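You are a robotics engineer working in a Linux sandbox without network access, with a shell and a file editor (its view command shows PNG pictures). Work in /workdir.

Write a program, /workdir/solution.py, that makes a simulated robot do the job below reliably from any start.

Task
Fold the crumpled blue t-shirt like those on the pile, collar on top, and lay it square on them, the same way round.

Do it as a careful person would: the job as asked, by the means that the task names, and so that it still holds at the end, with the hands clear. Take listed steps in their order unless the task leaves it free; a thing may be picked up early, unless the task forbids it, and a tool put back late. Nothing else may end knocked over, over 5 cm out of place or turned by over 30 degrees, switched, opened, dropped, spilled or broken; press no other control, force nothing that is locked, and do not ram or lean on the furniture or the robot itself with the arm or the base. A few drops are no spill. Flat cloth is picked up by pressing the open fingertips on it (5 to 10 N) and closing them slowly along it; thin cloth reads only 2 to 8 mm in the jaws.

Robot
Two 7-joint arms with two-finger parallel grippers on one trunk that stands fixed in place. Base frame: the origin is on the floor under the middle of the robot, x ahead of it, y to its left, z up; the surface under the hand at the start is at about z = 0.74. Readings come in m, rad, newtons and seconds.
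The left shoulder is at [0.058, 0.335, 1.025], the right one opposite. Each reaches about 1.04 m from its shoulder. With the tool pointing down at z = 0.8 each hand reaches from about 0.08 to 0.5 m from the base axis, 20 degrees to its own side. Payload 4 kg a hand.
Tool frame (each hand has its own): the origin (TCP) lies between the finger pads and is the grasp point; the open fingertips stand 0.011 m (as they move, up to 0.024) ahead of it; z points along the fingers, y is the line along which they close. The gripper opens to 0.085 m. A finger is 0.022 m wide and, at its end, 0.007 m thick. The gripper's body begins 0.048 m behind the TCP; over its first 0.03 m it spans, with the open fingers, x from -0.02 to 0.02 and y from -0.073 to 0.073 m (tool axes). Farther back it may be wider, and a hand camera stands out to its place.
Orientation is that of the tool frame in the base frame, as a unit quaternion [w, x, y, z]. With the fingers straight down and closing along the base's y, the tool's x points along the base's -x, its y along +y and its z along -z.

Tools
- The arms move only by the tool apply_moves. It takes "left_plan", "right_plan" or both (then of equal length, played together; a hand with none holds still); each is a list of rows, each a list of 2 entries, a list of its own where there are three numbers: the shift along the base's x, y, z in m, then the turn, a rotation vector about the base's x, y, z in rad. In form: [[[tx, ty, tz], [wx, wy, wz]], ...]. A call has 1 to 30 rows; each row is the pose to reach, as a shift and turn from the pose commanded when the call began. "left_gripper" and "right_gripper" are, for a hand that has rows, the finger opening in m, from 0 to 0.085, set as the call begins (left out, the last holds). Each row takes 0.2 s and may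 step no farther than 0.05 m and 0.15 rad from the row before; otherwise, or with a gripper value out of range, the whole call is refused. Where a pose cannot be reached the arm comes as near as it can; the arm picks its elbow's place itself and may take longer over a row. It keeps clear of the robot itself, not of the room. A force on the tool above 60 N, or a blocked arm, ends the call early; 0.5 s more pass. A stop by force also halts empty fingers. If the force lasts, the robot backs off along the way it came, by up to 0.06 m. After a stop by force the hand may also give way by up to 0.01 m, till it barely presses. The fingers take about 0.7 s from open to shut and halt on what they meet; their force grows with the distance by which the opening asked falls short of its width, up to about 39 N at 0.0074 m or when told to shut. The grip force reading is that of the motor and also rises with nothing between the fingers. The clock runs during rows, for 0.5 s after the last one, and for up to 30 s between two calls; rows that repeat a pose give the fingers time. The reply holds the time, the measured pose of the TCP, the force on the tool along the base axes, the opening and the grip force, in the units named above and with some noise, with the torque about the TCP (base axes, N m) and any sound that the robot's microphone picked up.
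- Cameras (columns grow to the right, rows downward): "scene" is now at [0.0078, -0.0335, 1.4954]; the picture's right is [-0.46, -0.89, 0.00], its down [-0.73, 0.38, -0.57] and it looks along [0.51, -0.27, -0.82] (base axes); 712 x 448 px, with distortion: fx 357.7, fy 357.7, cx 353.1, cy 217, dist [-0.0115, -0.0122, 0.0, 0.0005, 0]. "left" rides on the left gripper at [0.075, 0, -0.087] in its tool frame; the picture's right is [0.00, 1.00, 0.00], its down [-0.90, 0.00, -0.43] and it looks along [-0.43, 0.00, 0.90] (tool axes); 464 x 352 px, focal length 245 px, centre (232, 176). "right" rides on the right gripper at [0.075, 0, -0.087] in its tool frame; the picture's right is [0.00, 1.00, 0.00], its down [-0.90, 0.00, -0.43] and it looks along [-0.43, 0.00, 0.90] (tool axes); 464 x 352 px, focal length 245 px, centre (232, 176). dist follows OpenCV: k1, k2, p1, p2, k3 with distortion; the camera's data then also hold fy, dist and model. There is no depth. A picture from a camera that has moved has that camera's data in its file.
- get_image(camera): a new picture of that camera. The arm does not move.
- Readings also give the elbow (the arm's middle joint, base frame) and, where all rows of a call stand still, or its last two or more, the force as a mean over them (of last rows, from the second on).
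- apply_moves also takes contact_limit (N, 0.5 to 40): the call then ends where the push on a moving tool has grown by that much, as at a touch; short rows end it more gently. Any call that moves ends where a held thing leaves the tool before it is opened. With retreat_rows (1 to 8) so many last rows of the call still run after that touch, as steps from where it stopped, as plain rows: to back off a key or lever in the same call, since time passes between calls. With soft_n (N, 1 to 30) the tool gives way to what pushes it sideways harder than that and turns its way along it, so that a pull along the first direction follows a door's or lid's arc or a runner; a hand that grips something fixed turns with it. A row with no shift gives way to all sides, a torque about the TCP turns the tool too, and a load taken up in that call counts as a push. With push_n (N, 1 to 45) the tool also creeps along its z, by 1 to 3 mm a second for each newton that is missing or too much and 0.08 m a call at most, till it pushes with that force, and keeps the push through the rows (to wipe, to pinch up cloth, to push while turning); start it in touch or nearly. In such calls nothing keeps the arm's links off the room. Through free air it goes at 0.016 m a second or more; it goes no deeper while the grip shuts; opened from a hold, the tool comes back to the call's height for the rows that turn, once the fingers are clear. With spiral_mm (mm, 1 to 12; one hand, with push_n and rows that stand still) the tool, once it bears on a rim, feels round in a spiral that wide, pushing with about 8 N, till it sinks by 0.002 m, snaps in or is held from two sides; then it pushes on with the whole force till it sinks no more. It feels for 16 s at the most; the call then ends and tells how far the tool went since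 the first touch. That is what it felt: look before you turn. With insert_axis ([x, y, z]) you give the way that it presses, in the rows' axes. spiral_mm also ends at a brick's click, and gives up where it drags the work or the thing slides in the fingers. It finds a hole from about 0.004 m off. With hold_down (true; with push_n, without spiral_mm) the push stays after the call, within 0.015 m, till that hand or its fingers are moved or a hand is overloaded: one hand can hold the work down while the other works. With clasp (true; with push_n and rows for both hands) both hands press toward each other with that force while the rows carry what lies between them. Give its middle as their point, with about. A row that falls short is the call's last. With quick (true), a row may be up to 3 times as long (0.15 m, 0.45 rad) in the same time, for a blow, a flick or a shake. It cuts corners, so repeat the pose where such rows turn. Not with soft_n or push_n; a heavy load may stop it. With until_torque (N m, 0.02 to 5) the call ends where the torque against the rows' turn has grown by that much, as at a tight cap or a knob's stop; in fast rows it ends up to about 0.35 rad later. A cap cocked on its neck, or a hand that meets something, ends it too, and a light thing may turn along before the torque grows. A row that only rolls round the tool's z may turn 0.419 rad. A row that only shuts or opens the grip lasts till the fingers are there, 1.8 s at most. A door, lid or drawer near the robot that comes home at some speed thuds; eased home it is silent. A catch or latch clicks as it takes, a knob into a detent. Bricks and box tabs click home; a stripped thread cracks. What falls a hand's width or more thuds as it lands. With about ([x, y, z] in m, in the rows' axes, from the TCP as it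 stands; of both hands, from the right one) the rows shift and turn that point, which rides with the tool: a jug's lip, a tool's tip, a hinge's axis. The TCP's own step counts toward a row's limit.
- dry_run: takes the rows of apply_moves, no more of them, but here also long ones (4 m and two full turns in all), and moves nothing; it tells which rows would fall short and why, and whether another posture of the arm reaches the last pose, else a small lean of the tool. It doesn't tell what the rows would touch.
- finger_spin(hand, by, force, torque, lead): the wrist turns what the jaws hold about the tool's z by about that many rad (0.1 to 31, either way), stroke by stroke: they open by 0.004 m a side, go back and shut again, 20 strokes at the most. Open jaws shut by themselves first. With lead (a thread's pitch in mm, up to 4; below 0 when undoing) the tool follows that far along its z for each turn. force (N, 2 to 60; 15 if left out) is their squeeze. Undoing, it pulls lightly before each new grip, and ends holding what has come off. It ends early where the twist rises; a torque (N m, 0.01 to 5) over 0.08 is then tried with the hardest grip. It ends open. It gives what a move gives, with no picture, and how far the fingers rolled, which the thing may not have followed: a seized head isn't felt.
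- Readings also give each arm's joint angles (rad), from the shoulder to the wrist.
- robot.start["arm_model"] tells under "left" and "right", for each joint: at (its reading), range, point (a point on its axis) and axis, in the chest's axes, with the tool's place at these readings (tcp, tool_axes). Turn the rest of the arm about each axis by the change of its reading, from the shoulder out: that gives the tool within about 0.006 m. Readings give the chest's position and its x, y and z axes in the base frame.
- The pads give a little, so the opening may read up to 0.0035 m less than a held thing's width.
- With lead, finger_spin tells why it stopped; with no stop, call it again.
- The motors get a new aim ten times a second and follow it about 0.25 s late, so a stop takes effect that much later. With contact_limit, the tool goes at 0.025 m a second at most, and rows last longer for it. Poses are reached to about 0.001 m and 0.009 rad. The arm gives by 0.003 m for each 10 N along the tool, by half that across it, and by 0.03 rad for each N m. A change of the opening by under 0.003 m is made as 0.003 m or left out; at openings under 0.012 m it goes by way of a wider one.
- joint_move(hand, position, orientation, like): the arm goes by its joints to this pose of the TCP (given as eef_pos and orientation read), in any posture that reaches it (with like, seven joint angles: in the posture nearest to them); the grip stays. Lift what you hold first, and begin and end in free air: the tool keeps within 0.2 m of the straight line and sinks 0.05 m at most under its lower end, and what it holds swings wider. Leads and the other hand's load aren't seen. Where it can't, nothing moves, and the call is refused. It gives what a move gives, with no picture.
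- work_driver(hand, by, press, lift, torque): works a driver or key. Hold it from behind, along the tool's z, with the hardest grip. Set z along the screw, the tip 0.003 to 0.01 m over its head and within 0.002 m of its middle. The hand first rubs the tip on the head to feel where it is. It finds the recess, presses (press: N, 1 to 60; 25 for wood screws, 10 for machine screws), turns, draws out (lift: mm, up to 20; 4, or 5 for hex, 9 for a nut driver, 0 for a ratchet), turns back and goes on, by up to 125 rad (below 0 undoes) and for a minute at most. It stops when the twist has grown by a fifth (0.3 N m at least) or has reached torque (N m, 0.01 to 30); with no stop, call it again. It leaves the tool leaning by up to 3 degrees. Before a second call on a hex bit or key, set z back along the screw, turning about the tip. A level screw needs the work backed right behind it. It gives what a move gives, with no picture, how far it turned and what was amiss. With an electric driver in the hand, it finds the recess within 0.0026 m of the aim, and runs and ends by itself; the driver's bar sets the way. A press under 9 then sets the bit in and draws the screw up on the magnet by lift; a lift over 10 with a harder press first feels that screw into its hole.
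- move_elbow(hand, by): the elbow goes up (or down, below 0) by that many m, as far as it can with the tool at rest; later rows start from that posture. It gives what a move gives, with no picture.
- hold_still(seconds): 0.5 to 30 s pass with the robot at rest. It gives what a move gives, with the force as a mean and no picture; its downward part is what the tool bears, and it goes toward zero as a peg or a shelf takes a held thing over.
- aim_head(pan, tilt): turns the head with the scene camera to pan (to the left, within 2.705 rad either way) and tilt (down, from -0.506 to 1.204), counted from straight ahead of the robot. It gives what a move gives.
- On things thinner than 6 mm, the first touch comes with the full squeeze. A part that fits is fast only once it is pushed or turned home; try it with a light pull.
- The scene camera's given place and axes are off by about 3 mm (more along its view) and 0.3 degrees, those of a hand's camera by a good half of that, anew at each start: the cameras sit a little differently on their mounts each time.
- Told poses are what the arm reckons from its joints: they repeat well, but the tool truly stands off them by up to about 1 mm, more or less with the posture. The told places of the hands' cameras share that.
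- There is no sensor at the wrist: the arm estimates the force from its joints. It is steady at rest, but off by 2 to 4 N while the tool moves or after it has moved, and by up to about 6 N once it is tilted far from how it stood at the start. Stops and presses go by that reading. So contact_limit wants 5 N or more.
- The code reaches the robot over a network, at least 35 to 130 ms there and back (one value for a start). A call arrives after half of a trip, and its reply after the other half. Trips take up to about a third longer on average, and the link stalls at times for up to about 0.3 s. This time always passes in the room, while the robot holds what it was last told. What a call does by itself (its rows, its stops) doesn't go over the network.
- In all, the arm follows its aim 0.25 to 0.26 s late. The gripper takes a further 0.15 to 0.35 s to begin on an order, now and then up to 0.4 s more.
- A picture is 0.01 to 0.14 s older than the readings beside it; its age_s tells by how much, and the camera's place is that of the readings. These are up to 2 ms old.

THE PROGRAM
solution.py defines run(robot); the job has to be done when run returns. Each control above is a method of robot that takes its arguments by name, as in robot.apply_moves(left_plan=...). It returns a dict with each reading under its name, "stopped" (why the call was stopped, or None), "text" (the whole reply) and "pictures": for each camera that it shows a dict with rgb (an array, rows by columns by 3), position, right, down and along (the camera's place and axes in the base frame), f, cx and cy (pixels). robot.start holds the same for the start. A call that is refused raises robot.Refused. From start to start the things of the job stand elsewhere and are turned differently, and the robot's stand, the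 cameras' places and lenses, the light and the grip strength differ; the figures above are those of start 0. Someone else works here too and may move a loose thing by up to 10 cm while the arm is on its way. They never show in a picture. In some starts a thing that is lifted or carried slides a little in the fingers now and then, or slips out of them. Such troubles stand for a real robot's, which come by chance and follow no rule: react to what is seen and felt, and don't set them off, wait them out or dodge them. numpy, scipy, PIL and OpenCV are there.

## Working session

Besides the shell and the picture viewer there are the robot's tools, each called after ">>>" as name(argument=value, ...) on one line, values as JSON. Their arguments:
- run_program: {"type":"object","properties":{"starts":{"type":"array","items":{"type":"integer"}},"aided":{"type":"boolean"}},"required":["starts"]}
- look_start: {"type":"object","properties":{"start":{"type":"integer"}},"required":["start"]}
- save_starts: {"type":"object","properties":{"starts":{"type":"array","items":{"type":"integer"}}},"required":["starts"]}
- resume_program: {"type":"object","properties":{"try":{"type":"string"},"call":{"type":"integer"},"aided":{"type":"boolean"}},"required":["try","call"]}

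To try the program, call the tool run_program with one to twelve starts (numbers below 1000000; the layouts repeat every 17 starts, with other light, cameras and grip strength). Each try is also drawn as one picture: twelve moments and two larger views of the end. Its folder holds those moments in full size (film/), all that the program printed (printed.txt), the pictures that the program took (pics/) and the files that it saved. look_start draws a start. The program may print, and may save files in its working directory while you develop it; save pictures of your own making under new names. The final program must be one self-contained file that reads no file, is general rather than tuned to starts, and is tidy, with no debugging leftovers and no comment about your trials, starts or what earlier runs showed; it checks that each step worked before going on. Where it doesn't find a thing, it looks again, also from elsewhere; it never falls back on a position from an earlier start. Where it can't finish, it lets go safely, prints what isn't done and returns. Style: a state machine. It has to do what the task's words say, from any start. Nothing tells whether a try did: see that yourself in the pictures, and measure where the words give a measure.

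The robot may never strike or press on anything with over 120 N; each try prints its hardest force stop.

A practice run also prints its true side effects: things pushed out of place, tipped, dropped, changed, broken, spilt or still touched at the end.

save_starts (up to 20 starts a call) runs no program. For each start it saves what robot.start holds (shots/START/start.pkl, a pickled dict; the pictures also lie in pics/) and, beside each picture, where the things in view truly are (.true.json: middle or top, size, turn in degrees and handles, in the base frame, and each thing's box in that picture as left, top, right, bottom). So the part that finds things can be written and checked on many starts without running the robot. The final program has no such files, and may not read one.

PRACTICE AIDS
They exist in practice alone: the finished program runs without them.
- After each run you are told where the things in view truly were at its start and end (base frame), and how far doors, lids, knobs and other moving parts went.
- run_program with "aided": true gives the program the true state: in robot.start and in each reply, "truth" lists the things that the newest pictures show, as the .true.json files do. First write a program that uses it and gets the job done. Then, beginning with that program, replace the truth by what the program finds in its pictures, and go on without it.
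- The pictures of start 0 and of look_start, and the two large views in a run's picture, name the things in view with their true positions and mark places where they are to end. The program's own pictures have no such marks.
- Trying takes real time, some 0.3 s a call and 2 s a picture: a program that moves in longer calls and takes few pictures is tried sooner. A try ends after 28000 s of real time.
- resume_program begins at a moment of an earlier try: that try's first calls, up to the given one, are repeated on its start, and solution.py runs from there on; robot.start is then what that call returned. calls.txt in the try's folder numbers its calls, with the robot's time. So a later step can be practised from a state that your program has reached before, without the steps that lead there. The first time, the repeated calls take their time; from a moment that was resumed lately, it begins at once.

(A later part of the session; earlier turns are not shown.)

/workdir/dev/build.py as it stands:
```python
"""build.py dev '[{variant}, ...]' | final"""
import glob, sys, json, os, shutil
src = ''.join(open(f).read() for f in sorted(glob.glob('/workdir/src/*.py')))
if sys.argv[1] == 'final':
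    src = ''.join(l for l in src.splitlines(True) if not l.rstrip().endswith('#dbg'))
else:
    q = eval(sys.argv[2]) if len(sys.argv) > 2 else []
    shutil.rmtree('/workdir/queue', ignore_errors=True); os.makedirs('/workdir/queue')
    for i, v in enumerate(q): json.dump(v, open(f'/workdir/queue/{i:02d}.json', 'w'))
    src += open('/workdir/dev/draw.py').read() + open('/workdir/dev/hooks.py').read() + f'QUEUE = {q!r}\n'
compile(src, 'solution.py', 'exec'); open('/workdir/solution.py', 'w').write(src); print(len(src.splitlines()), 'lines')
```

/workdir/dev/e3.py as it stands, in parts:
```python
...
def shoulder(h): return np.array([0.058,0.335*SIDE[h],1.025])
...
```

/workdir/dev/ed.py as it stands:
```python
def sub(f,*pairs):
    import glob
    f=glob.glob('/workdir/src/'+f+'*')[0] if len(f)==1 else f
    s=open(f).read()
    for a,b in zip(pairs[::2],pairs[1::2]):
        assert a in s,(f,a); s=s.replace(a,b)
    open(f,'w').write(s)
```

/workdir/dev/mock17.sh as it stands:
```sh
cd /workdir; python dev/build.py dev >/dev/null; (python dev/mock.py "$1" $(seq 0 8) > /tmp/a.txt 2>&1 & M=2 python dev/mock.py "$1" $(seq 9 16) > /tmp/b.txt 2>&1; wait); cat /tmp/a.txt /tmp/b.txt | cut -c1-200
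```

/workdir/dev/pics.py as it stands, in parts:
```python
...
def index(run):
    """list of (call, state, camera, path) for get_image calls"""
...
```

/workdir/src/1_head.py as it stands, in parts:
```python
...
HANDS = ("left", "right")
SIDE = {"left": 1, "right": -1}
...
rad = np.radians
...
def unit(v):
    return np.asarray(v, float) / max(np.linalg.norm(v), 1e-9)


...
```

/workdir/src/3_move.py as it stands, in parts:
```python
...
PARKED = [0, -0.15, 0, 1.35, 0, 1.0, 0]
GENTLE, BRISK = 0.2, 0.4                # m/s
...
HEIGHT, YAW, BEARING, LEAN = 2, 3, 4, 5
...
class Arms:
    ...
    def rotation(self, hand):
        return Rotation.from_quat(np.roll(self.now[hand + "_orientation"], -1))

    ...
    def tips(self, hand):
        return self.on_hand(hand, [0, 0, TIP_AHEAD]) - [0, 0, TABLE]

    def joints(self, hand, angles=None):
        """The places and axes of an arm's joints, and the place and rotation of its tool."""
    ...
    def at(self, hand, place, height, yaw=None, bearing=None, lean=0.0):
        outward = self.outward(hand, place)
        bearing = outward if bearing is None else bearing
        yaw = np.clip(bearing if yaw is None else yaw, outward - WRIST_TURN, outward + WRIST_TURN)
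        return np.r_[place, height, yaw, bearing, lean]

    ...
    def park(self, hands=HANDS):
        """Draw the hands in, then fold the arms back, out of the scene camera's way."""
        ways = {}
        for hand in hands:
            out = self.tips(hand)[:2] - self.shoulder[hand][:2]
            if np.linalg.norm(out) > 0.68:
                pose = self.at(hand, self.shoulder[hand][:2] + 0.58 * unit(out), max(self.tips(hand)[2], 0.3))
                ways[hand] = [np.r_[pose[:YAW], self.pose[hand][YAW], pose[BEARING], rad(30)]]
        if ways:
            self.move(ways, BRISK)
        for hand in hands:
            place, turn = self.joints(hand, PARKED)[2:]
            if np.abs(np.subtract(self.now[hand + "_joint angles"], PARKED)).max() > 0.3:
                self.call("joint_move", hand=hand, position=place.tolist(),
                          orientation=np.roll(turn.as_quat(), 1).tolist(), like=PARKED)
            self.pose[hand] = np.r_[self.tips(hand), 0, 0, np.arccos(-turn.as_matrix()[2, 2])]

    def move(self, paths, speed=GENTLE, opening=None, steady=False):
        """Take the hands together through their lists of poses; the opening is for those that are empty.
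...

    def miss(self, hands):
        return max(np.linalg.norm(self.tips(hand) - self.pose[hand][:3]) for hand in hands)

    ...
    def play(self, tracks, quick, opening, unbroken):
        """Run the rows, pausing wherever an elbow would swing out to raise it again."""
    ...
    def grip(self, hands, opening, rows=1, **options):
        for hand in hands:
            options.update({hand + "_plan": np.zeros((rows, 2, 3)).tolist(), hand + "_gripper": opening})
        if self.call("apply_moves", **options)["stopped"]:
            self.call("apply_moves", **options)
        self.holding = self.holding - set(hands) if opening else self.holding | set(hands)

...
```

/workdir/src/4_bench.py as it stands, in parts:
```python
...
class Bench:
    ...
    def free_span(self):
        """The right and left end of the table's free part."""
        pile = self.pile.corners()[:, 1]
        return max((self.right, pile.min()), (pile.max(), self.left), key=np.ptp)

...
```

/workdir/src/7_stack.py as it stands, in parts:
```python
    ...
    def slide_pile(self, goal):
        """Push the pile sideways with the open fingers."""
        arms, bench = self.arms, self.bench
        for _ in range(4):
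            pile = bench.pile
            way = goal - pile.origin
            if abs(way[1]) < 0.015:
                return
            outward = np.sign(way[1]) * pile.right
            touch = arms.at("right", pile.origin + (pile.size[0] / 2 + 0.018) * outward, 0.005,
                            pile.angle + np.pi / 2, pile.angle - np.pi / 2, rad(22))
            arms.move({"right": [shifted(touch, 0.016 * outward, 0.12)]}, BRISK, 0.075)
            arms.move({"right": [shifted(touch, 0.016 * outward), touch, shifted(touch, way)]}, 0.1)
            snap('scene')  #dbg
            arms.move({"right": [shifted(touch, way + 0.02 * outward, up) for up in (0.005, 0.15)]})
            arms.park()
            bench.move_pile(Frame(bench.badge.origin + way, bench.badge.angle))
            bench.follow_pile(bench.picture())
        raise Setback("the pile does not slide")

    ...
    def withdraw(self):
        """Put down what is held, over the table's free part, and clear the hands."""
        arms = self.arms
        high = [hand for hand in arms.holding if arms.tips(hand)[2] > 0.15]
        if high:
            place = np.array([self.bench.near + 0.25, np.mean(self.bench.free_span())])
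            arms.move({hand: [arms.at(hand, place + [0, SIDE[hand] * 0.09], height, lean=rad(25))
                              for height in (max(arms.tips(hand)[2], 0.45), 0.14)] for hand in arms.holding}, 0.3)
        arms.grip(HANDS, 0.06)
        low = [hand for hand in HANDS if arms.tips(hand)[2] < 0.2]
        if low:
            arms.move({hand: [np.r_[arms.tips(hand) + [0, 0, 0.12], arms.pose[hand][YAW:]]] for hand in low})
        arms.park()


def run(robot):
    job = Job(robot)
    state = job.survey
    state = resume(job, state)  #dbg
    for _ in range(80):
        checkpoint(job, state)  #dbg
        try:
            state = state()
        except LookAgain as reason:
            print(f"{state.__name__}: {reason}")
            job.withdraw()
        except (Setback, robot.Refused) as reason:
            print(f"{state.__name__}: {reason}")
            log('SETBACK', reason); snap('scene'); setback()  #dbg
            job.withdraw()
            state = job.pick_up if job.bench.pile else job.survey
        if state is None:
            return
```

View /tmp/s.png

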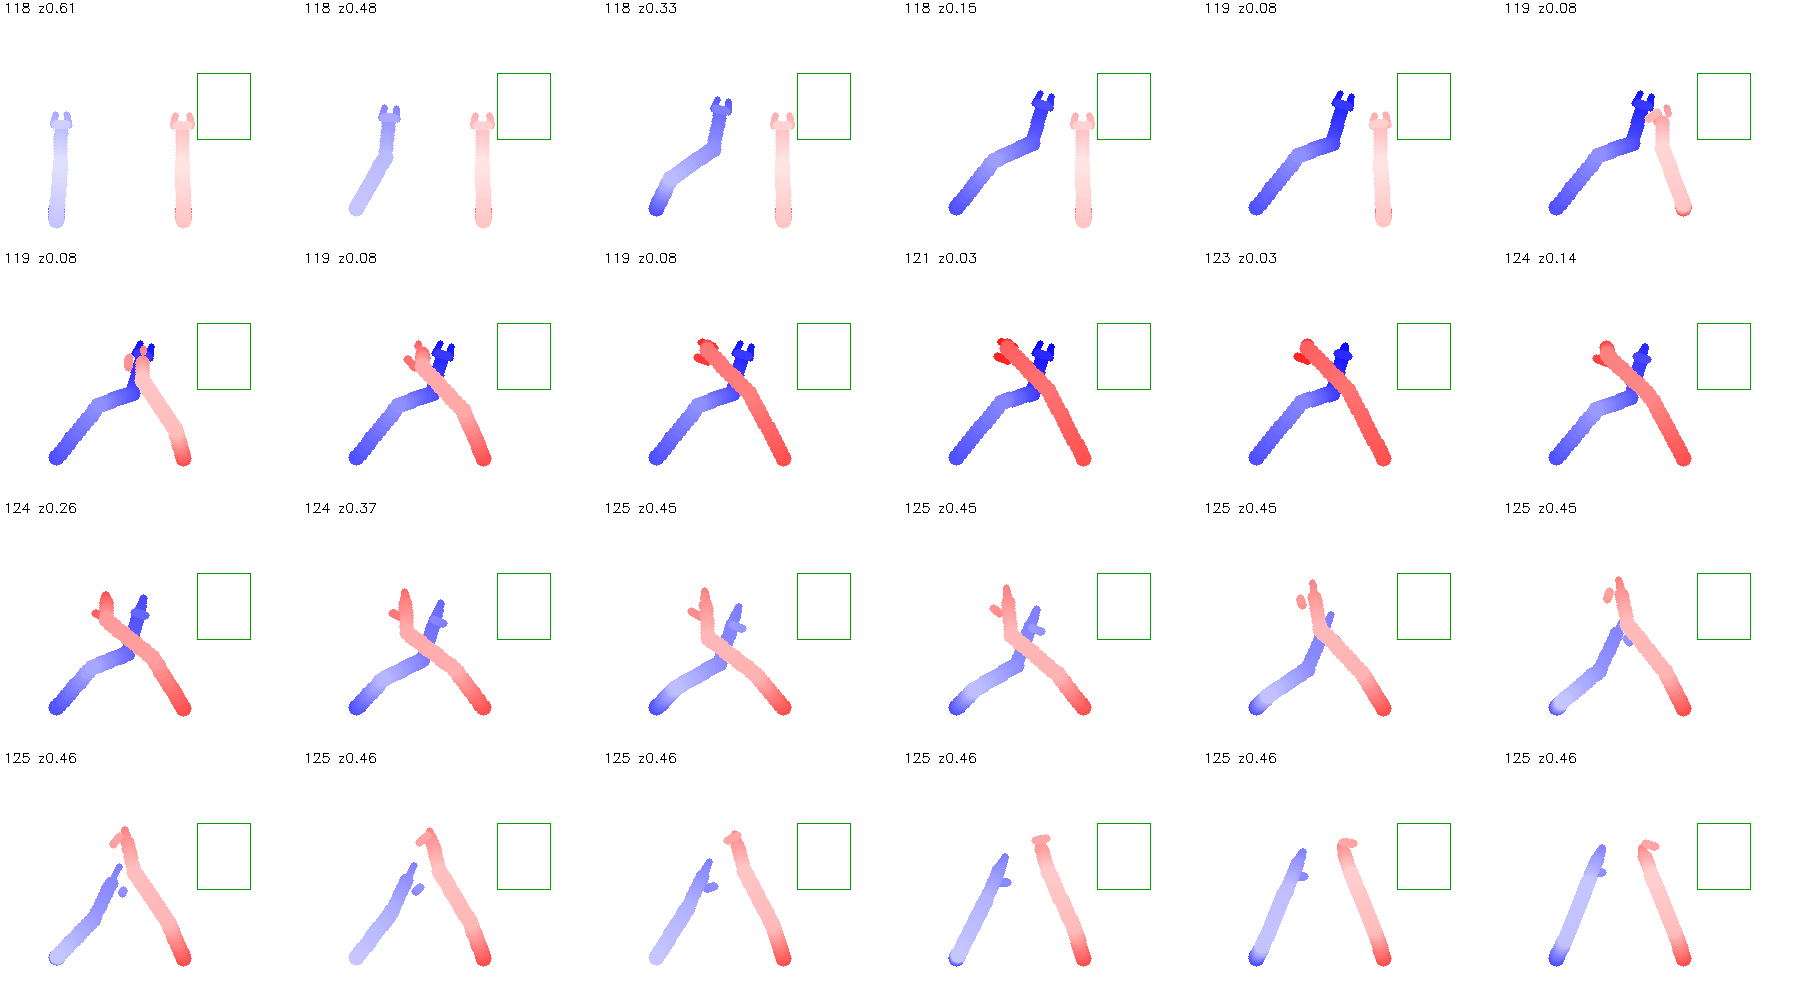

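```bash
cd /workdir && python - <<'E'
import sys; sys.path.insert(0,'dev')
from ed import sub
s=open('src/3_move.py').read()
a=s.index('        ways = {}\n'); b=s.index('            place, turn = self.joints(hand, PARKED)')
s=s[:a]+'''        for hand in sorted(hands, key=lambda hand: -self.joints(hand)[0][5, 2]):
            out = self.tips(hand)[:2] - self.shoulder[hand][:2]
            if np.linalg.norm(out) > 0.68:
                place, height = self.shoulder[hand][:2] + 0.58 * unit(out), max(self.tips(hand)[2], 0.36)
                self.move({hand: [self.at(hand, place, height, self.pose[hand][YAW], lean=rad(30))]}, BRISK)
'''+s[b:]
open('src/3_move.py','w').write(s)
sub('3','''"""Draw the hands in, then fold the arms back, out of the scene camera's way."""''','''"""Fold the arms back, out of the scene camera's way; the upper one first, in case they are crossed."""''',
'''    def miss(self''','''    def rise(self, hands, by):
        """Move the hands straight up or down as they stand."""
        steps = np.linspace(0, [0, 0, by], int(abs(by) / 0.04) + 2)[1:]
        self.play({hand: (self.now[hand + "_eef_pos"] + steps, Rotation.concatenate([self.rotation(hand)] * len(steps)))
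                   for hand in hands}, quick=False, opening=None, unbroken=True)

    def miss(self''')
s=open('src/7_stack.py').read()
a=s.index('        high = [hand'); b=s.index('def run(')
s=s[:a]+'''        heights = {hand: arms.tips(hand)[2] for hand in HANDS}
        crossed = arms.tips("left")[1] < arms.tips("right")[1] + 0.1 and abs(heights["left"] - heights["right"]) < 0.1
        if any(heights[hand] > 0.15 for hand in arms.holding):
            with suppress(Setback):
                if crossed:
                    arms.rise(HANDS, 0.1 - min(heights.values()))
                else:
                    place = np.array([self.bench.near + 0.25, np.mean(self.bench.free_span())])
                    arms.move({hand: [arms.at(hand, place + [0, SIDE[hand] * 0.09], height, lean=rad(25))
                                      for height in (max(heights[hand], 0.45), 0.14)] for hand in HANDS}, 0.3)
        arms.grip(HANDS, 0.06)
        low = [hand for hand in HANDS if arms.tips(hand)[2] < 0.2]
        if low:
            arms.rise(low, 0.12)
        arms.park()


'''+s[b:]
open('src/7_stack.py','w').write(s)
sub('7','2 + 0.018) * outward','2 + 0.011) * outward','0.016 * outward','0.023 * outward','< 0.015:\n                return','< 0.018:\n                return')
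E
bash dev/mock17.sh "dict(lays=2)" | grep -v "turn_over LOW 0.009"
```

```text
START 0 time 274 last return_pile
     turn_over FAST 0.618 121 ('right', array([ 0.55, -0.02,  1.2 ]), array([0.82, 0.02, 0.19, 1.91, 0.86, 0.15, 1.05]))
     stack WOUND 0.154 125 ('right', array([-0.44,  0.49,  0.16,  2.09, -0.2 ,  0.46,  3.05]))
START 1 time 273 last return_pile stackr stackr
     lay_by_sleeves BACK 0.015 44 left
     fold_hem BACK 0.008 107 left
     turn_over FAST 0.654 120 ('right', array([ 0.55, -0.01,  1.2 ]), array([ 1.96,  0.04,  1.41,  1.92,  3.05, -0.1 , -1.09]))
     turn_over WOUND 0.154 120 ('right', array([ 1.96,  0.04,  1.41,  1.92,  3.05, -0.1 , -1.09]))
     stack WOUND 0.154 126 ('right', array([ 0.16,  0.08,  0.79,  2.38,  3.05, -0.71, -0.15]))
     stack FAST 0.27 126 ('right', array([ 0.26, -0.46,  0.94]), array([ 1.19,  0.15,  1.96,  2.3 ,  2.96, -0.91,  0.04]))
     stack WALL<5cm 0.033 127 [ 0.63 -0.59  1.35  0.02]
START 2 time 274 last return_pile stackr
     fold_hem BACK 0.009 110 left
     turn_over WOUND 0.029 123 ('right', array([ 1.22,  0.11,  0.69,  1.73,  2.93, -0.34, -0.81]))
     stack WOUND 0.154 128 ('right', array([ 0.36,  0.17,  0.43,  2.38,  3.05, -0.75, -0.21]))
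     stack FAST 0.459 128 ('right', array([ 0.26, -0.33,  0.91]), array([ 1.63,  0.09,  1.79,  2.4 ,  3.03, -0.82, -0.1 ]))
     stack WALL<5cm 0.067 129 [ 0.64 -0.51  1.34  0.02]
START 3 time 304 last return_pile returnr
     fold_sleeves LOW 0.013 96 right
     fold_hem LOW 0.013 108 right
     turn_over FAST 0.116 127 ('right', array([ 0.55, -0.03,  1.2 ]), array([0.89, 0.01, 0.28, 1.84, 0.44, 0.3 , 1.37]))
     stack WOUND 0.154 131 ('right', array([-0.13,  0.59,  0.13,  1.92, -0.24,  0.36,  3.05]))
START 4 time 299 last return_pile pick_ul
     turn_over FAST 0.191 127 ('left', array([0.54, 0.03, 1.2 ]), array([ 0.74, -0.  ,  0.08,  1.92,  0.93,  0.24,  0.66]))
START 5 time 311 last return_pile surveyr pick_ul fold_hl stackl stackl
     fetch_pile WALL<5cm 0.007 118 [ 0.46 -1.01  0.76  0.02]
     turn_over WOUND 0.036 130 ('left', array([ 1.42,  0.07,  0.86,  1.89,  2.94, -0.08, -0.86]))
     stack WOUND 0.154 138 ('left', array([ 1.41,  0.24,  0.2 ,  1.48,  3.05, -0.9 , -1.05]))
START 6 time 271 last return_pile
     turn_over WOUND 0.138 121 ('right', array([ 1.48,  0.06,  0.92,  1.9 ,  3.04, -0.08, -0.95]))
     stack WOUND 0.095 123 ('right', array([ 0.74,  0.06,  1.02,  2.08,  2.99, -0.59, -0.18]))
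     stack WALL<5cm 0.045 126 [ 0.62 -0.55  1.4   0.02]
START 7 time 304 last return_pile pick_ul
     fold_sleeves LOW 0.016 97 left
     fold_hem LOW 0.015 109 left
     turn_over FAST 0.37 127 ('left', array([0.54, 0.02, 1.2 ]), array([0.94, 0.01, 0.28, 1.91, 0.91, 0.2 , 0.82]))
START 8 time 300 last return_pile pick_ul
     turn_over FAST 0.636 127 ('left', array([0.55, 0.01, 1.2 ]), array([0.67, 0.04, 0.04, 1.85, 0.47, 0.22, 1.41]))
START 9 time 302 last return_pile pick_ul
     turn_over FAST 0.434 127 ('left', array([0.56, 0.01, 1.2 ]), array([0.66, 0.05, 0.06, 1.8 , 0.2 , 0.27, 1.82]))
START 10 time 304 last return_pile pick_ul
     fold_sleeves LOW 0.014 83 left
     fold_hem LOW 0.01 109 left
     turn_over FAST 0.251 127 ('left', array([0.54, 0.02, 1.2 ]), array([0.92, 0.01, 0.26, 1.87, 0.65, 0.26, 1.05]))
START 11 time 299 last return_pile pick_ul
     turn_over FAST 0.184 127 ('left', array([0.54, 0.01, 1.2 ]), array([0.69, 0.01, 0.01, 1.94, 1.25, 0.18, 0.4 ]))
START 12 time 273 last return_pile
     turn_over FAST 0.699 121 ('right', array([ 0.55, -0.02,  1.2 ]), array([ 0.54,  0.03, -0.08,  1.86,  0.5 ,  0.21,  1.41]))
     stack WOUND 0.028 125 ('right', array([-0.5 ,  0.48,  0.05,  2.09, -0.07,  0.49,  2.93]))
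START 13 time 301 last return_pile pick_ul
     fold_hem LOW 0.008 109 left
     turn_over FAST 0.234 127 ('left', array([0.54, 0.03, 1.2 ]), array([ 0.89, -0.  ,  0.25,  1.88,  0.67,  0.26,  1.02]))
START 14 time 297 last return_pile pick_ul
     turn_over FAST 0.094 127 ('left', array([0.54, 0.03, 1.2 ]), array([ 0.69, -0.  ,  0.03,  1.87,  0.68,  0.29,  0.88]))
START 15 time 276 last return_pile
     fold_sleeves LOW 0.021 94 right
     fold_hem LOW 0.024 106 right
     turn_over FAST 0.353 121 ('right', array([ 0.56, -0.02,  1.2 ]), array([0.95, 0.04, 0.35, 1.82, 0.27, 0.27, 1.68]))
     stack WOUND 0.154 125 ('right', array([-0.35,  0.5 ,  0.13,  2.08, -0.21,  0.37,  3.05]))
START 16 time 293 last return_pile
     lay_by_sleeves BACK 0.022 45 right
     turn_over FAST 0.036 126 ('left', array([0.54, 0.03, 1.2 ]), array([ 0.29,  0.01, -0.38,  1.85,  0.61,  0.32,  0.85]))
```

```bash
cd /workdir && python - <<'E'
import sys; sys.path.insert(0,'dev')
from ed import sub
sub('7','[0.02, 0.13, 0.6, 1], [72, 82, 78, 40]','[0.02, 0.13, 0.3, 0.6], [70, 77, 68, 40]','pose[BEARING] + turn * (','pose[BEARING] + turn ** 2 * (')
E
bash dev/mock17.sh "dict(lays=2)" | grep -v -E " LOW 0.0[012]"
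```

```text
START 0 time 273 last return_pile
START 1 time 271 last return_pile stackr
     lay_by_sleeves BACK 0.015 44 left
     fold_hem BACK 0.008 107 left
     stack WOUND 0.066 125 ('right', array([-0.44,  0.38,  0.15,  2.37, -0.09,  0.51,  2.97]))
START 2 time 276 last return_pile turn_or stackr
     fold_hem BACK 0.009 110 left
     stack WOUND 0.057 127 ('right', array([ 0.13,  0.37,  0.19,  2.38, -0.13,  0.51,  2.96]))
START 3 time 304 last return_pile returnr
START 4 time 298 last return_pile pick_ul
     turn_over ARMS<3cm 0.008 127 [2, 1]
START 5 time 309 last return_pile surveyr pick_ul fold_hl stackl
     fetch_pile WALL<5cm 0.007 118 [ 0.46 -1.01  0.76  0.02]
START 6 time 272 last return_pile stackr
     stack WOUND 0.154 126 ('right', array([-0.24,  0.38,  0.2 ,  2.34, -0.17,  0.44,  3.05]))
START 7 time 303 last return_pile pick_ul
START 8 time 301 last return_pile pick_ul stackl
START 9 time 303 last return_pile pick_ul stackl
START 10 time 304 last return_pile pick_ul
START 11 time 300 last return_pile pick_ul stackl
START 12 time 272 last return_pile
START 13 time 301 last return_pile pick_ul
START 14 time 297 last return_pile pick_ul
START 15 time 276 last return_pile
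START 16 time 294 last return_pile stackl
     lay_by_sleeves BACK 0.022 45 right
     turn_over ARMS<3cm 0.012 126 [2, 1]
```

```bash
cd /workdir && wc -l src/*.py dev/*.py && cat src/1_head.py src/2_*.py
```

```text
    75 src/1_head.py
   274 src/2_see.py
   286 src/3_move.py
   150 src/4_bench.py
   248 src/5_unfold.py
   151 src/6_fold.py
   160 src/7_stack.py
    11 dev/build.py
     9 dev/draw.py
    18 dev/e1.py
    20 dev/e2.py
   143 dev/e3.py
     7 dev/ed.py
    14 dev/held.py
    68 dev/hooks.py
    36 dev/kin.py
    59 dev/lib0.py
   103 dev/mock.py
    41 dev/mock0.py
     1 dev/mock_end.py
    20 dev/pics.py
    12 dev/ps.py
    10 dev/t1.py
     9 dev/t2.py
    46 dev/util.py
    11 dev/vs.py
    28 dev/x1.py
    21 dev/x2.py
  2031 total
"""Fold the crumpled t-shirt like those on the pile and lay it square on them."""
from contextlib import suppress

import cv2
import numpy as np
from scipy.interpolate import interp1d
from scipy.ndimage import binary_fill_holes, label, map_coordinates
from scipy.optimize import least_squares
from scipy.spatial.transform import Rotation, Slerp

HANDS = ("left", "right")
SIDE = {"left": 1, "right": -1}
OTHER = {"left": "right", "right": "left"}
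TABLE, TABLE_SIZE = 0.74, (0.70, 1.20)
rad = np.radians

# The flat shirt: (sideways from its middle line, up from its hem), in m.
HEM = np.array([0.235, 0.0])
ARMPIT = np.array([0.237, 0.405])
CUFF = np.array([0.290, 0.385])
TIP = np.array([0.367, 0.515])
SHOULDER = np.array([0.200, 0.625])
COLLAR = np.array([0.078, 0.686])
HALF_OUTLINE = np.array([HEM, ARMPIT, CUFF, TIP, SHOULDER, [0.095, 0.668], COLLAR, [0.03, 0.670]])
OUTLINE = np.vstack([HALF_OUTLINE, HALF_OUTLINE[::-1] * [-1, 1]])
LENGTH, COLLAR_RISE, BADGE = COLLAR[1], 0.02, 0.46
PACKET_HEIGHT = 0.018


def unit(v):
    return np.asarray(v, float) / max(np.linalg.norm(v), 1e-9)


def heading(v):
    return np.arctan2(v[1], v[0])


def direction(angle):
    return np.array([np.cos(angle), np.sin(angle)])


def wrap(angle, period=2 * np.pi):
    return (angle + period / 2) % period - period / 2


class Frame:
    """A place and a heading in a plane. Its own coordinates are (to the right, ahead)."""

    def __init__(self, origin, angle):
        self.origin, self.angle = np.array(origin, float), angle
        self.ahead = direction(angle)
        self.right = direction(angle - np.pi / 2)

    def out(self, points):
        return self.origin + np.asarray(points) @ np.array([self.right, self.ahead])

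    def into(self, points):
        return (np.asarray(points) - self.origin) @ np.array([self.right, self.ahead]).T


class Box(Frame):
    """A rectangle about its middle; size is (width, length)."""

    def __init__(self, origin, angle, size):
        super().__init__(origin, angle)
        self.size = np.array(size, float)

    def corners(self, margin=0.0):
        return self.out(np.array([[-1, -1], [1, -1], [1, 1], [-1, 1]]) * (self.size / 2 + margin))

    def beyond(self, points):
        """How far points lie outside the rectangle (below zero inside)."""
        return (np.abs(self.into(points)) - self.size / 2).max(axis=-1)


# ---------------------------------------------------------------- seeing

BLUE, BLUISH = 0.10, 0.0                # blueness within the cloth, and at its very edge


def project(camera, points):
    """Pixel columns and rows of points; far outside the picture for those that it cannot show."""
    d = np.asarray(points, float) - camera["position"]
    depth = np.maximum(d @ camera["along"], 1e-3)
    x, y = d @ camera["right"] / depth, d @ camera["down"] / depth
    if camera.get("dist") is not None:
        k1, k2, p1, p2, k3 = camera["dist"]
        x, y = np.clip(x, -20, 20), np.clip(y, -20, 20)
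        r2 = np.minimum(x * x + y * y, 2.5)
        gain = 1 + k1 * r2 + k2 * r2 ** 2 + k3 * r2 ** 3
        x, y = (x * gain + 2 * p1 * x * y + p2 * (r2 + 2 * x * x),
                y * gain + 2 * p2 * x * y + p1 * (r2 + 2 * y * y))
    return np.stack([camera["f"] * x + camera["cx"], camera.get("fy", camera["f"]) * y + camera["cy"]], -1)


def blueness(rgb):
    smooth = cv2.GaussianBlur(rgb.astype(np.float32), (0, 0), 0.7)
    red, blue = smooth[..., 0], smooth[..., 2]
    return (blue - red) / (blue + red + 10)


def draw_ball(mask, camera, centre, radius):
    sight = centre - camera["position"]
    if sight @ camera["along"] > max(1.5 * radius, 0.45 * np.linalg.norm(sight)):
        across = unit(np.cross(sight, camera["down"]))
        rim = direction(rad(np.arange(0, 360, 30))).T @ [across, unit(np.cross(sight, across))]
        draw_hull(mask, camera, centre + radius * rim)


def draw_hull(mask, camera, points):
    cv2.fillConvexPoly(mask, cv2.convexHull(np.round(project(camera, points)).astype(np.int32)), 1)


def disc(radius):
    return cv2.getStructuringElement(cv2.MORPH_ELLIPSE, (2 * radius + 1,) * 2)


def grown(mask, radius):
    return cv2.dilate(mask.astype(np.uint8), disc(radius)) > 0


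def blobs(mask, least=1):
    """Connected parts of a mask, the largest first."""
    count, labels, stats, _ = cv2.connectedComponentsWithStats(mask.astype(np.uint8))
    order = sorted(range(1, count), key=lambda i: -stats[i, cv2.CC_STAT_AREA])
    return [labels == i for i in order if stats[i, cv2.CC_STAT_AREA] >= least]


class View:
    """A picture laid out on a plane: where it shows cloth, where print, and where it tells nothing."""

    STEP = 0.0025

    def __init__(self, camera, hidden, low, high, place):
        self.low = np.array(low, float)
        a, b = np.meshgrid(*(np.arange(*span, self.STEP) for span in zip(low, high)), indexing="ij")
        pixels = project(camera, np.stack(np.broadcast_arrays(*place(a, b)), -1)).astype(np.float32)
        self.rgb = cv2.remap(camera["rgb"], pixels, None, cv2.INTER_LINEAR)
        self.known = cv2.remap((~hidden).astype(np.float32), pixels, None, cv2.INTER_LINEAR) > 0.99
        blue = cv2.medianBlur(cv2.remap(blueness(camera["rgb"]), pixels, None, cv2.INTER_LINEAR), 3)
        self.blue = grown((blue > BLUE) & self.known, 2) & (blue > BLUISH) & self.known
        self.cloth = binary_fill_holes(self.blue)

    def keep_largest(self):
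        parts = blobs(self.cloth, 200)
        self.cloth = parts[0] if parts else np.zeros_like(self.cloth)
        return self

    def leave_out(self, frame):
        """Forget all that lies ahead of a frame."""
        beyond = self.polygon(frame.out([[-2, 0], [2, 0], [2, 2], [-2, 2]]))
        self.known[beyond] = self.cloth[beyond] = False

    def points(self, mask):
        return np.argwhere(mask) * self.STEP + self.low

    def area(self, mask):
        return np.count_nonzero(mask) * self.STEP ** 2

    def polygon(self, corners):
        cells = (np.asarray(corners) - self.low)[:, ::-1] / self.STEP
        mask = np.zeros(self.cloth.shape, np.uint8)
        return cv2.fillPoly(mask, [np.round(cells * 8).astype(np.int32)], 1, shift=3) > 0

    def edge(self):
        """Points of the cloth's outline, without those where something hides it."""
        return self.points(self.cloth & grown(~self.cloth, 1) & ~grown(~self.known, 2))

    def differs(self, other):
        changed = (self.cloth != other.cloth) & (self.blue != other.blue) & self.known & other.known
        return self.area(~grown(~changed, 3)) > 0.001

    def printed(self):
        """The bright print within the cloth."""
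        plain = self.blue & self.cloth
        if not plain.any():
            return plain
        return self.cloth & self.known & ~self.blue & (self.rgb[..., 0] > 1.6 * np.median(self.rgb[plain][:, 0]))

    def shows_print(self):
        log('print area', self.area(self.printed()) * 1e4)  #dbg
        return self.area(self.printed()) > 0.0002


def find_table(view):
    """Near, far, right and left edge of the table top: the strongest straight borders round the cloth."""
    light = np.log(cv2.GaussianBlur(view.rgb.astype(np.float32), (0, 0), 1.2) + 10)
    usable = ~grown(view.cloth | ~view.known, 5)
    steps = [np.minimum(np.abs(np.gradient(light, axis=i)).sum(2), 0.12) * usable for i in (0, 1)]
    depth, width = (round(size / view.STEP) for size in TABLE_SIZE)
    across, along = np.cumsum(steps[0], 1), np.cumsum(steps[1], 0)
    across, along = across[:, width:] - across[:, :-width], along[depth:] - along[:-depth]
    score = across[depth:] + across[:-depth] + along[:, width:] + along[:, :-width]
    total = cv2.integral(view.cloth.astype(np.uint8))[:-1, :-1]
    covered = total[depth:, width:] - total[:-depth, width:] - total[depth:, :-width] + total[:-depth, :-width]
    score[covered < 0.9 * covered.max()] = 0
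    near, right = view.low + view.STEP * np.array(np.unravel_index(score.argmax(), score.shape))
    return near, near + TABLE_SIZE[0], right, right + TABLE_SIZE[1]


def fit_box(edge, guess, tolerance=0.004):
    """The rectangle that most of an outline follows."""
    def misfit(p):
        return np.r_[Box(p[:2], p[2], p[3:]).beyond(edge), 0.05 * (p[3:] - guess.size)]

    p = np.r_[guess.origin, guess.angle, guess.size]
    for scale in (3 * tolerance, tolerance):
        p = least_squares(misfit, p, loss="cauchy", f_scale=scale, x_scale=[1, 1, 5, 1, 1]).x
    return Box(p[:2], p[2], p[3:])


def bounding_box(points, angle):
    """The smallest rectangle round points, headed as nearly along the angle as it can be."""
    turn = rad(cv2.minAreaRect(points.astype(np.float32) * 1000)[2])
    frame = Frame([0, 0], angle + wrap(turn - angle, np.pi / 2))
    own = frame.into(points)
    return Box(frame.out((own.min(0) + own.max(0)) / 2), frame.angle, np.ptp(own, axis=0))


def find_prints(view):
    """Frames of the whole prints in view: at the round badge, headed from the lettering to the collar."""
    printed = view.printed()
    found = []
    for part in blobs(printed, 0.003 / view.STEP ** 2):
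        badge = view.points(part)
        spread = np.sqrt(np.linalg.eigvalsh(np.cov(badge.T)))
        letters = view.points(printed & ~part) - badge.mean(0)
        letters = letters[np.linalg.norm(letters, axis=1) < 5 * spread[1]]
        if spread[0] > 0.7 * spread[1] and len(letters) > 0.1 * len(badge):
            across = np.linalg.eigh(np.cov(letters.T))[1][:, 0]
            found.append(Frame(badge.mean(0), heading(-across * np.sign(across @ letters.mean(0)))))
    return found


def outline_distance_map(step=0.002, low=(-0.8, -0.45), cells=800):
    """A function that gives how far points lie inside the flat shirt's outline."""
    inside = np.zeros((cells, cells), np.uint8)
    cv2.fillPoly(inside, [np.round((OUTLINE - low)[:, ::-1] / step).astype(np.int32)], 1)
    depth = step * (cv2.distanceTransform(inside, cv2.DIST_L2, 5) - cv2.distanceTransform(1 - inside, cv2.DIST_L2, 5))
    return lambda points: map_coordinates(depth, np.moveaxis((points - low) / step, -1, 0), order=1, mode="nearest")


depth_in_shirt = outline_distance_map()


class Shirt(Frame):
    """The shirt lying flat, about the middle of its hem; folds are its left, right and lower fold lines."""

    def __init__(self, origin, angle, folds=(-1, 1, -1)):
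        super().__init__(origin, angle)
        self.folds = np.array(folds, float)

    def depth(self, points):
        own = self.into(points)
        left, right, lower = self.folds
        return np.minimum.reduce([depth_in_shirt(own), own[:, 0] - left, right - own[:, 0], own[:, 1] - lower])

    def folded(self, left=-1, right=1, lower=-1):
        return Shirt(self.origin, self.angle, (left, right, lower))

    def fitted(self, edge):
        """The same shirt, shifted, turned and with its folds adjusted to follow most of an outline."""
        def misfit(change):
            p = guess + change
            return np.r_[Shirt(p[:2], p[2], p[3:]).depth(edge), 0.05 * change]

        guess, change = np.r_[self.origin, self.angle, self.folds], np.zeros(6)
        for scale in (0.015, 0.005):
            change = least_squares(misfit, change, loss="cauchy", f_scale=scale, x_scale=0.02).x
        p = guess + change
        return Shirt(p[:2], p[2], p[3:])

    def agreement(self, edge):
        """The length of outline that follows the shirt's."""
        return View.STEP * np.count_nonzero(np.abs(self.depth(edge)) < 0.012)

    def box(self):
        left, right, lower = np.maximum(self.folds, [-1, -1, 0])
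        return Box(self.out([(left + right) / 2, (lower + LENGTH) / 2]), self.angle, (right - left, LENGTH - lower))


def find_shirt(view, angles, folds=(-1, 1, -1)):
    """Lay the shirt's outline on the cloth, headed near one of these angles."""
    coarse, reach = 4, 48
    step, middle = coarse * view.STEP, np.array([0, LENGTH / 2])

    def shrunk(image):
        small = cv2.blur(image.astype(np.float32), (coarse + 1,) * 2)[::coarse, ::coarse]
        return np.pad(small, 2 * reach)

    cloth, signed = shrunk(view.cloth & view.known), shrunk((2.0 * view.cloth - 1) * view.known)
    cells = np.mgrid[-reach:reach + 1, -reach:reach + 1].reshape(2, -1).T * step
    best, most = None, -np.inf
    for angle in angles:
        shirt = Shirt(Frame([0, 0], angle).out(-middle), angle, folds)
        depth = shirt.depth(cells).reshape(2 * reach + 1, -1)
        border = (depth / 0.015 * np.exp(-np.abs(depth) / 0.015)).astype(np.float32)
        score = (cv2.matchTemplate(signed, border, cv2.TM_CCORR)
                 + 0.3 * cv2.matchTemplate(cloth, (depth > 0).astype(np.float32), cv2.TM_CCORR))
        if score.max() > most:
            at = view.low + step * (np.array(np.unravel_index(score.argmax(), score.shape)) - reach)
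            best, most = Shirt(at + shirt.origin, angle, folds), score.max()
    return best.fitted(view.edge())


def find_corner(view, expected, outward):
    """The cloth's outermost point near where a corner should be, or None."""
    points = view.points(view.cloth & view.known)
    points = points[np.linalg.norm(points - expected, axis=1) < 0.1]
    if len(points) < 20:
        return None
    out = points @ unit(outward)
    rim = points[out > out.max() - 0.004]
    return rim[np.argmin(np.linalg.norm(rim - expected, axis=1))]


def off_sleeves(own):
    """Which points of the flat shirt belong to its sides, shoulders and collar."""
    return (own[:, 1] < CUFF[1] - 0.02) | (np.abs(own[:, 0]) < SHOULDER[0] - 0.02)


def inside(view, place, margin):
    """The nearest point to a place that has cloth all round it for this margin."""
    points = view.points(~grown(~view.cloth, round(margin / view.STEP)))
    return points[np.argmin(np.linalg.norm(points - place, axis=1))] if len(points) else place


def find_lowest(pictures, around):
    """The lowest point of hanging cloth that all the pictures (camera, hidden pixels) show, or None."""
    span = np.arange(-0.15, 0.15, 0.005)
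    cells = np.stack(np.meshgrid(around[0] + span, around[1] + span, TABLE + 0.2 + span, indexing="ij"), -1)
    solid = np.ones(cells.shape[:3], bool)
    for camera, hidden in pictures:
        blue = ((blueness(camera["rgb"]) > BLUE) & ~hidden).astype(np.uint8)
        solid[solid] = map_coordinates(blue, project(camera, cells[solid]).T[::-1], order=0) > 0
    parts, _ = label(solid)
    sizes = np.bincount(parts[solid], minlength=1)
    if sizes.max() < 40:
        return None
    body = cells[parts == sizes.argmax()]
    lowest = np.sort(body[:, 2])[3]
    return np.r_[body[body[:, 2] < lowest + 0.04, :2].mean(0), lowest - TABLE]


def nearest_to_lines(starts, ends):
    across = [np.eye(3) - np.outer(unit(b - a), unit(b - a)) for a, b in zip(starts, ends)]
    return np.linalg.solve(sum(across), sum(m @ a for m, a in zip(across, starts)))
```

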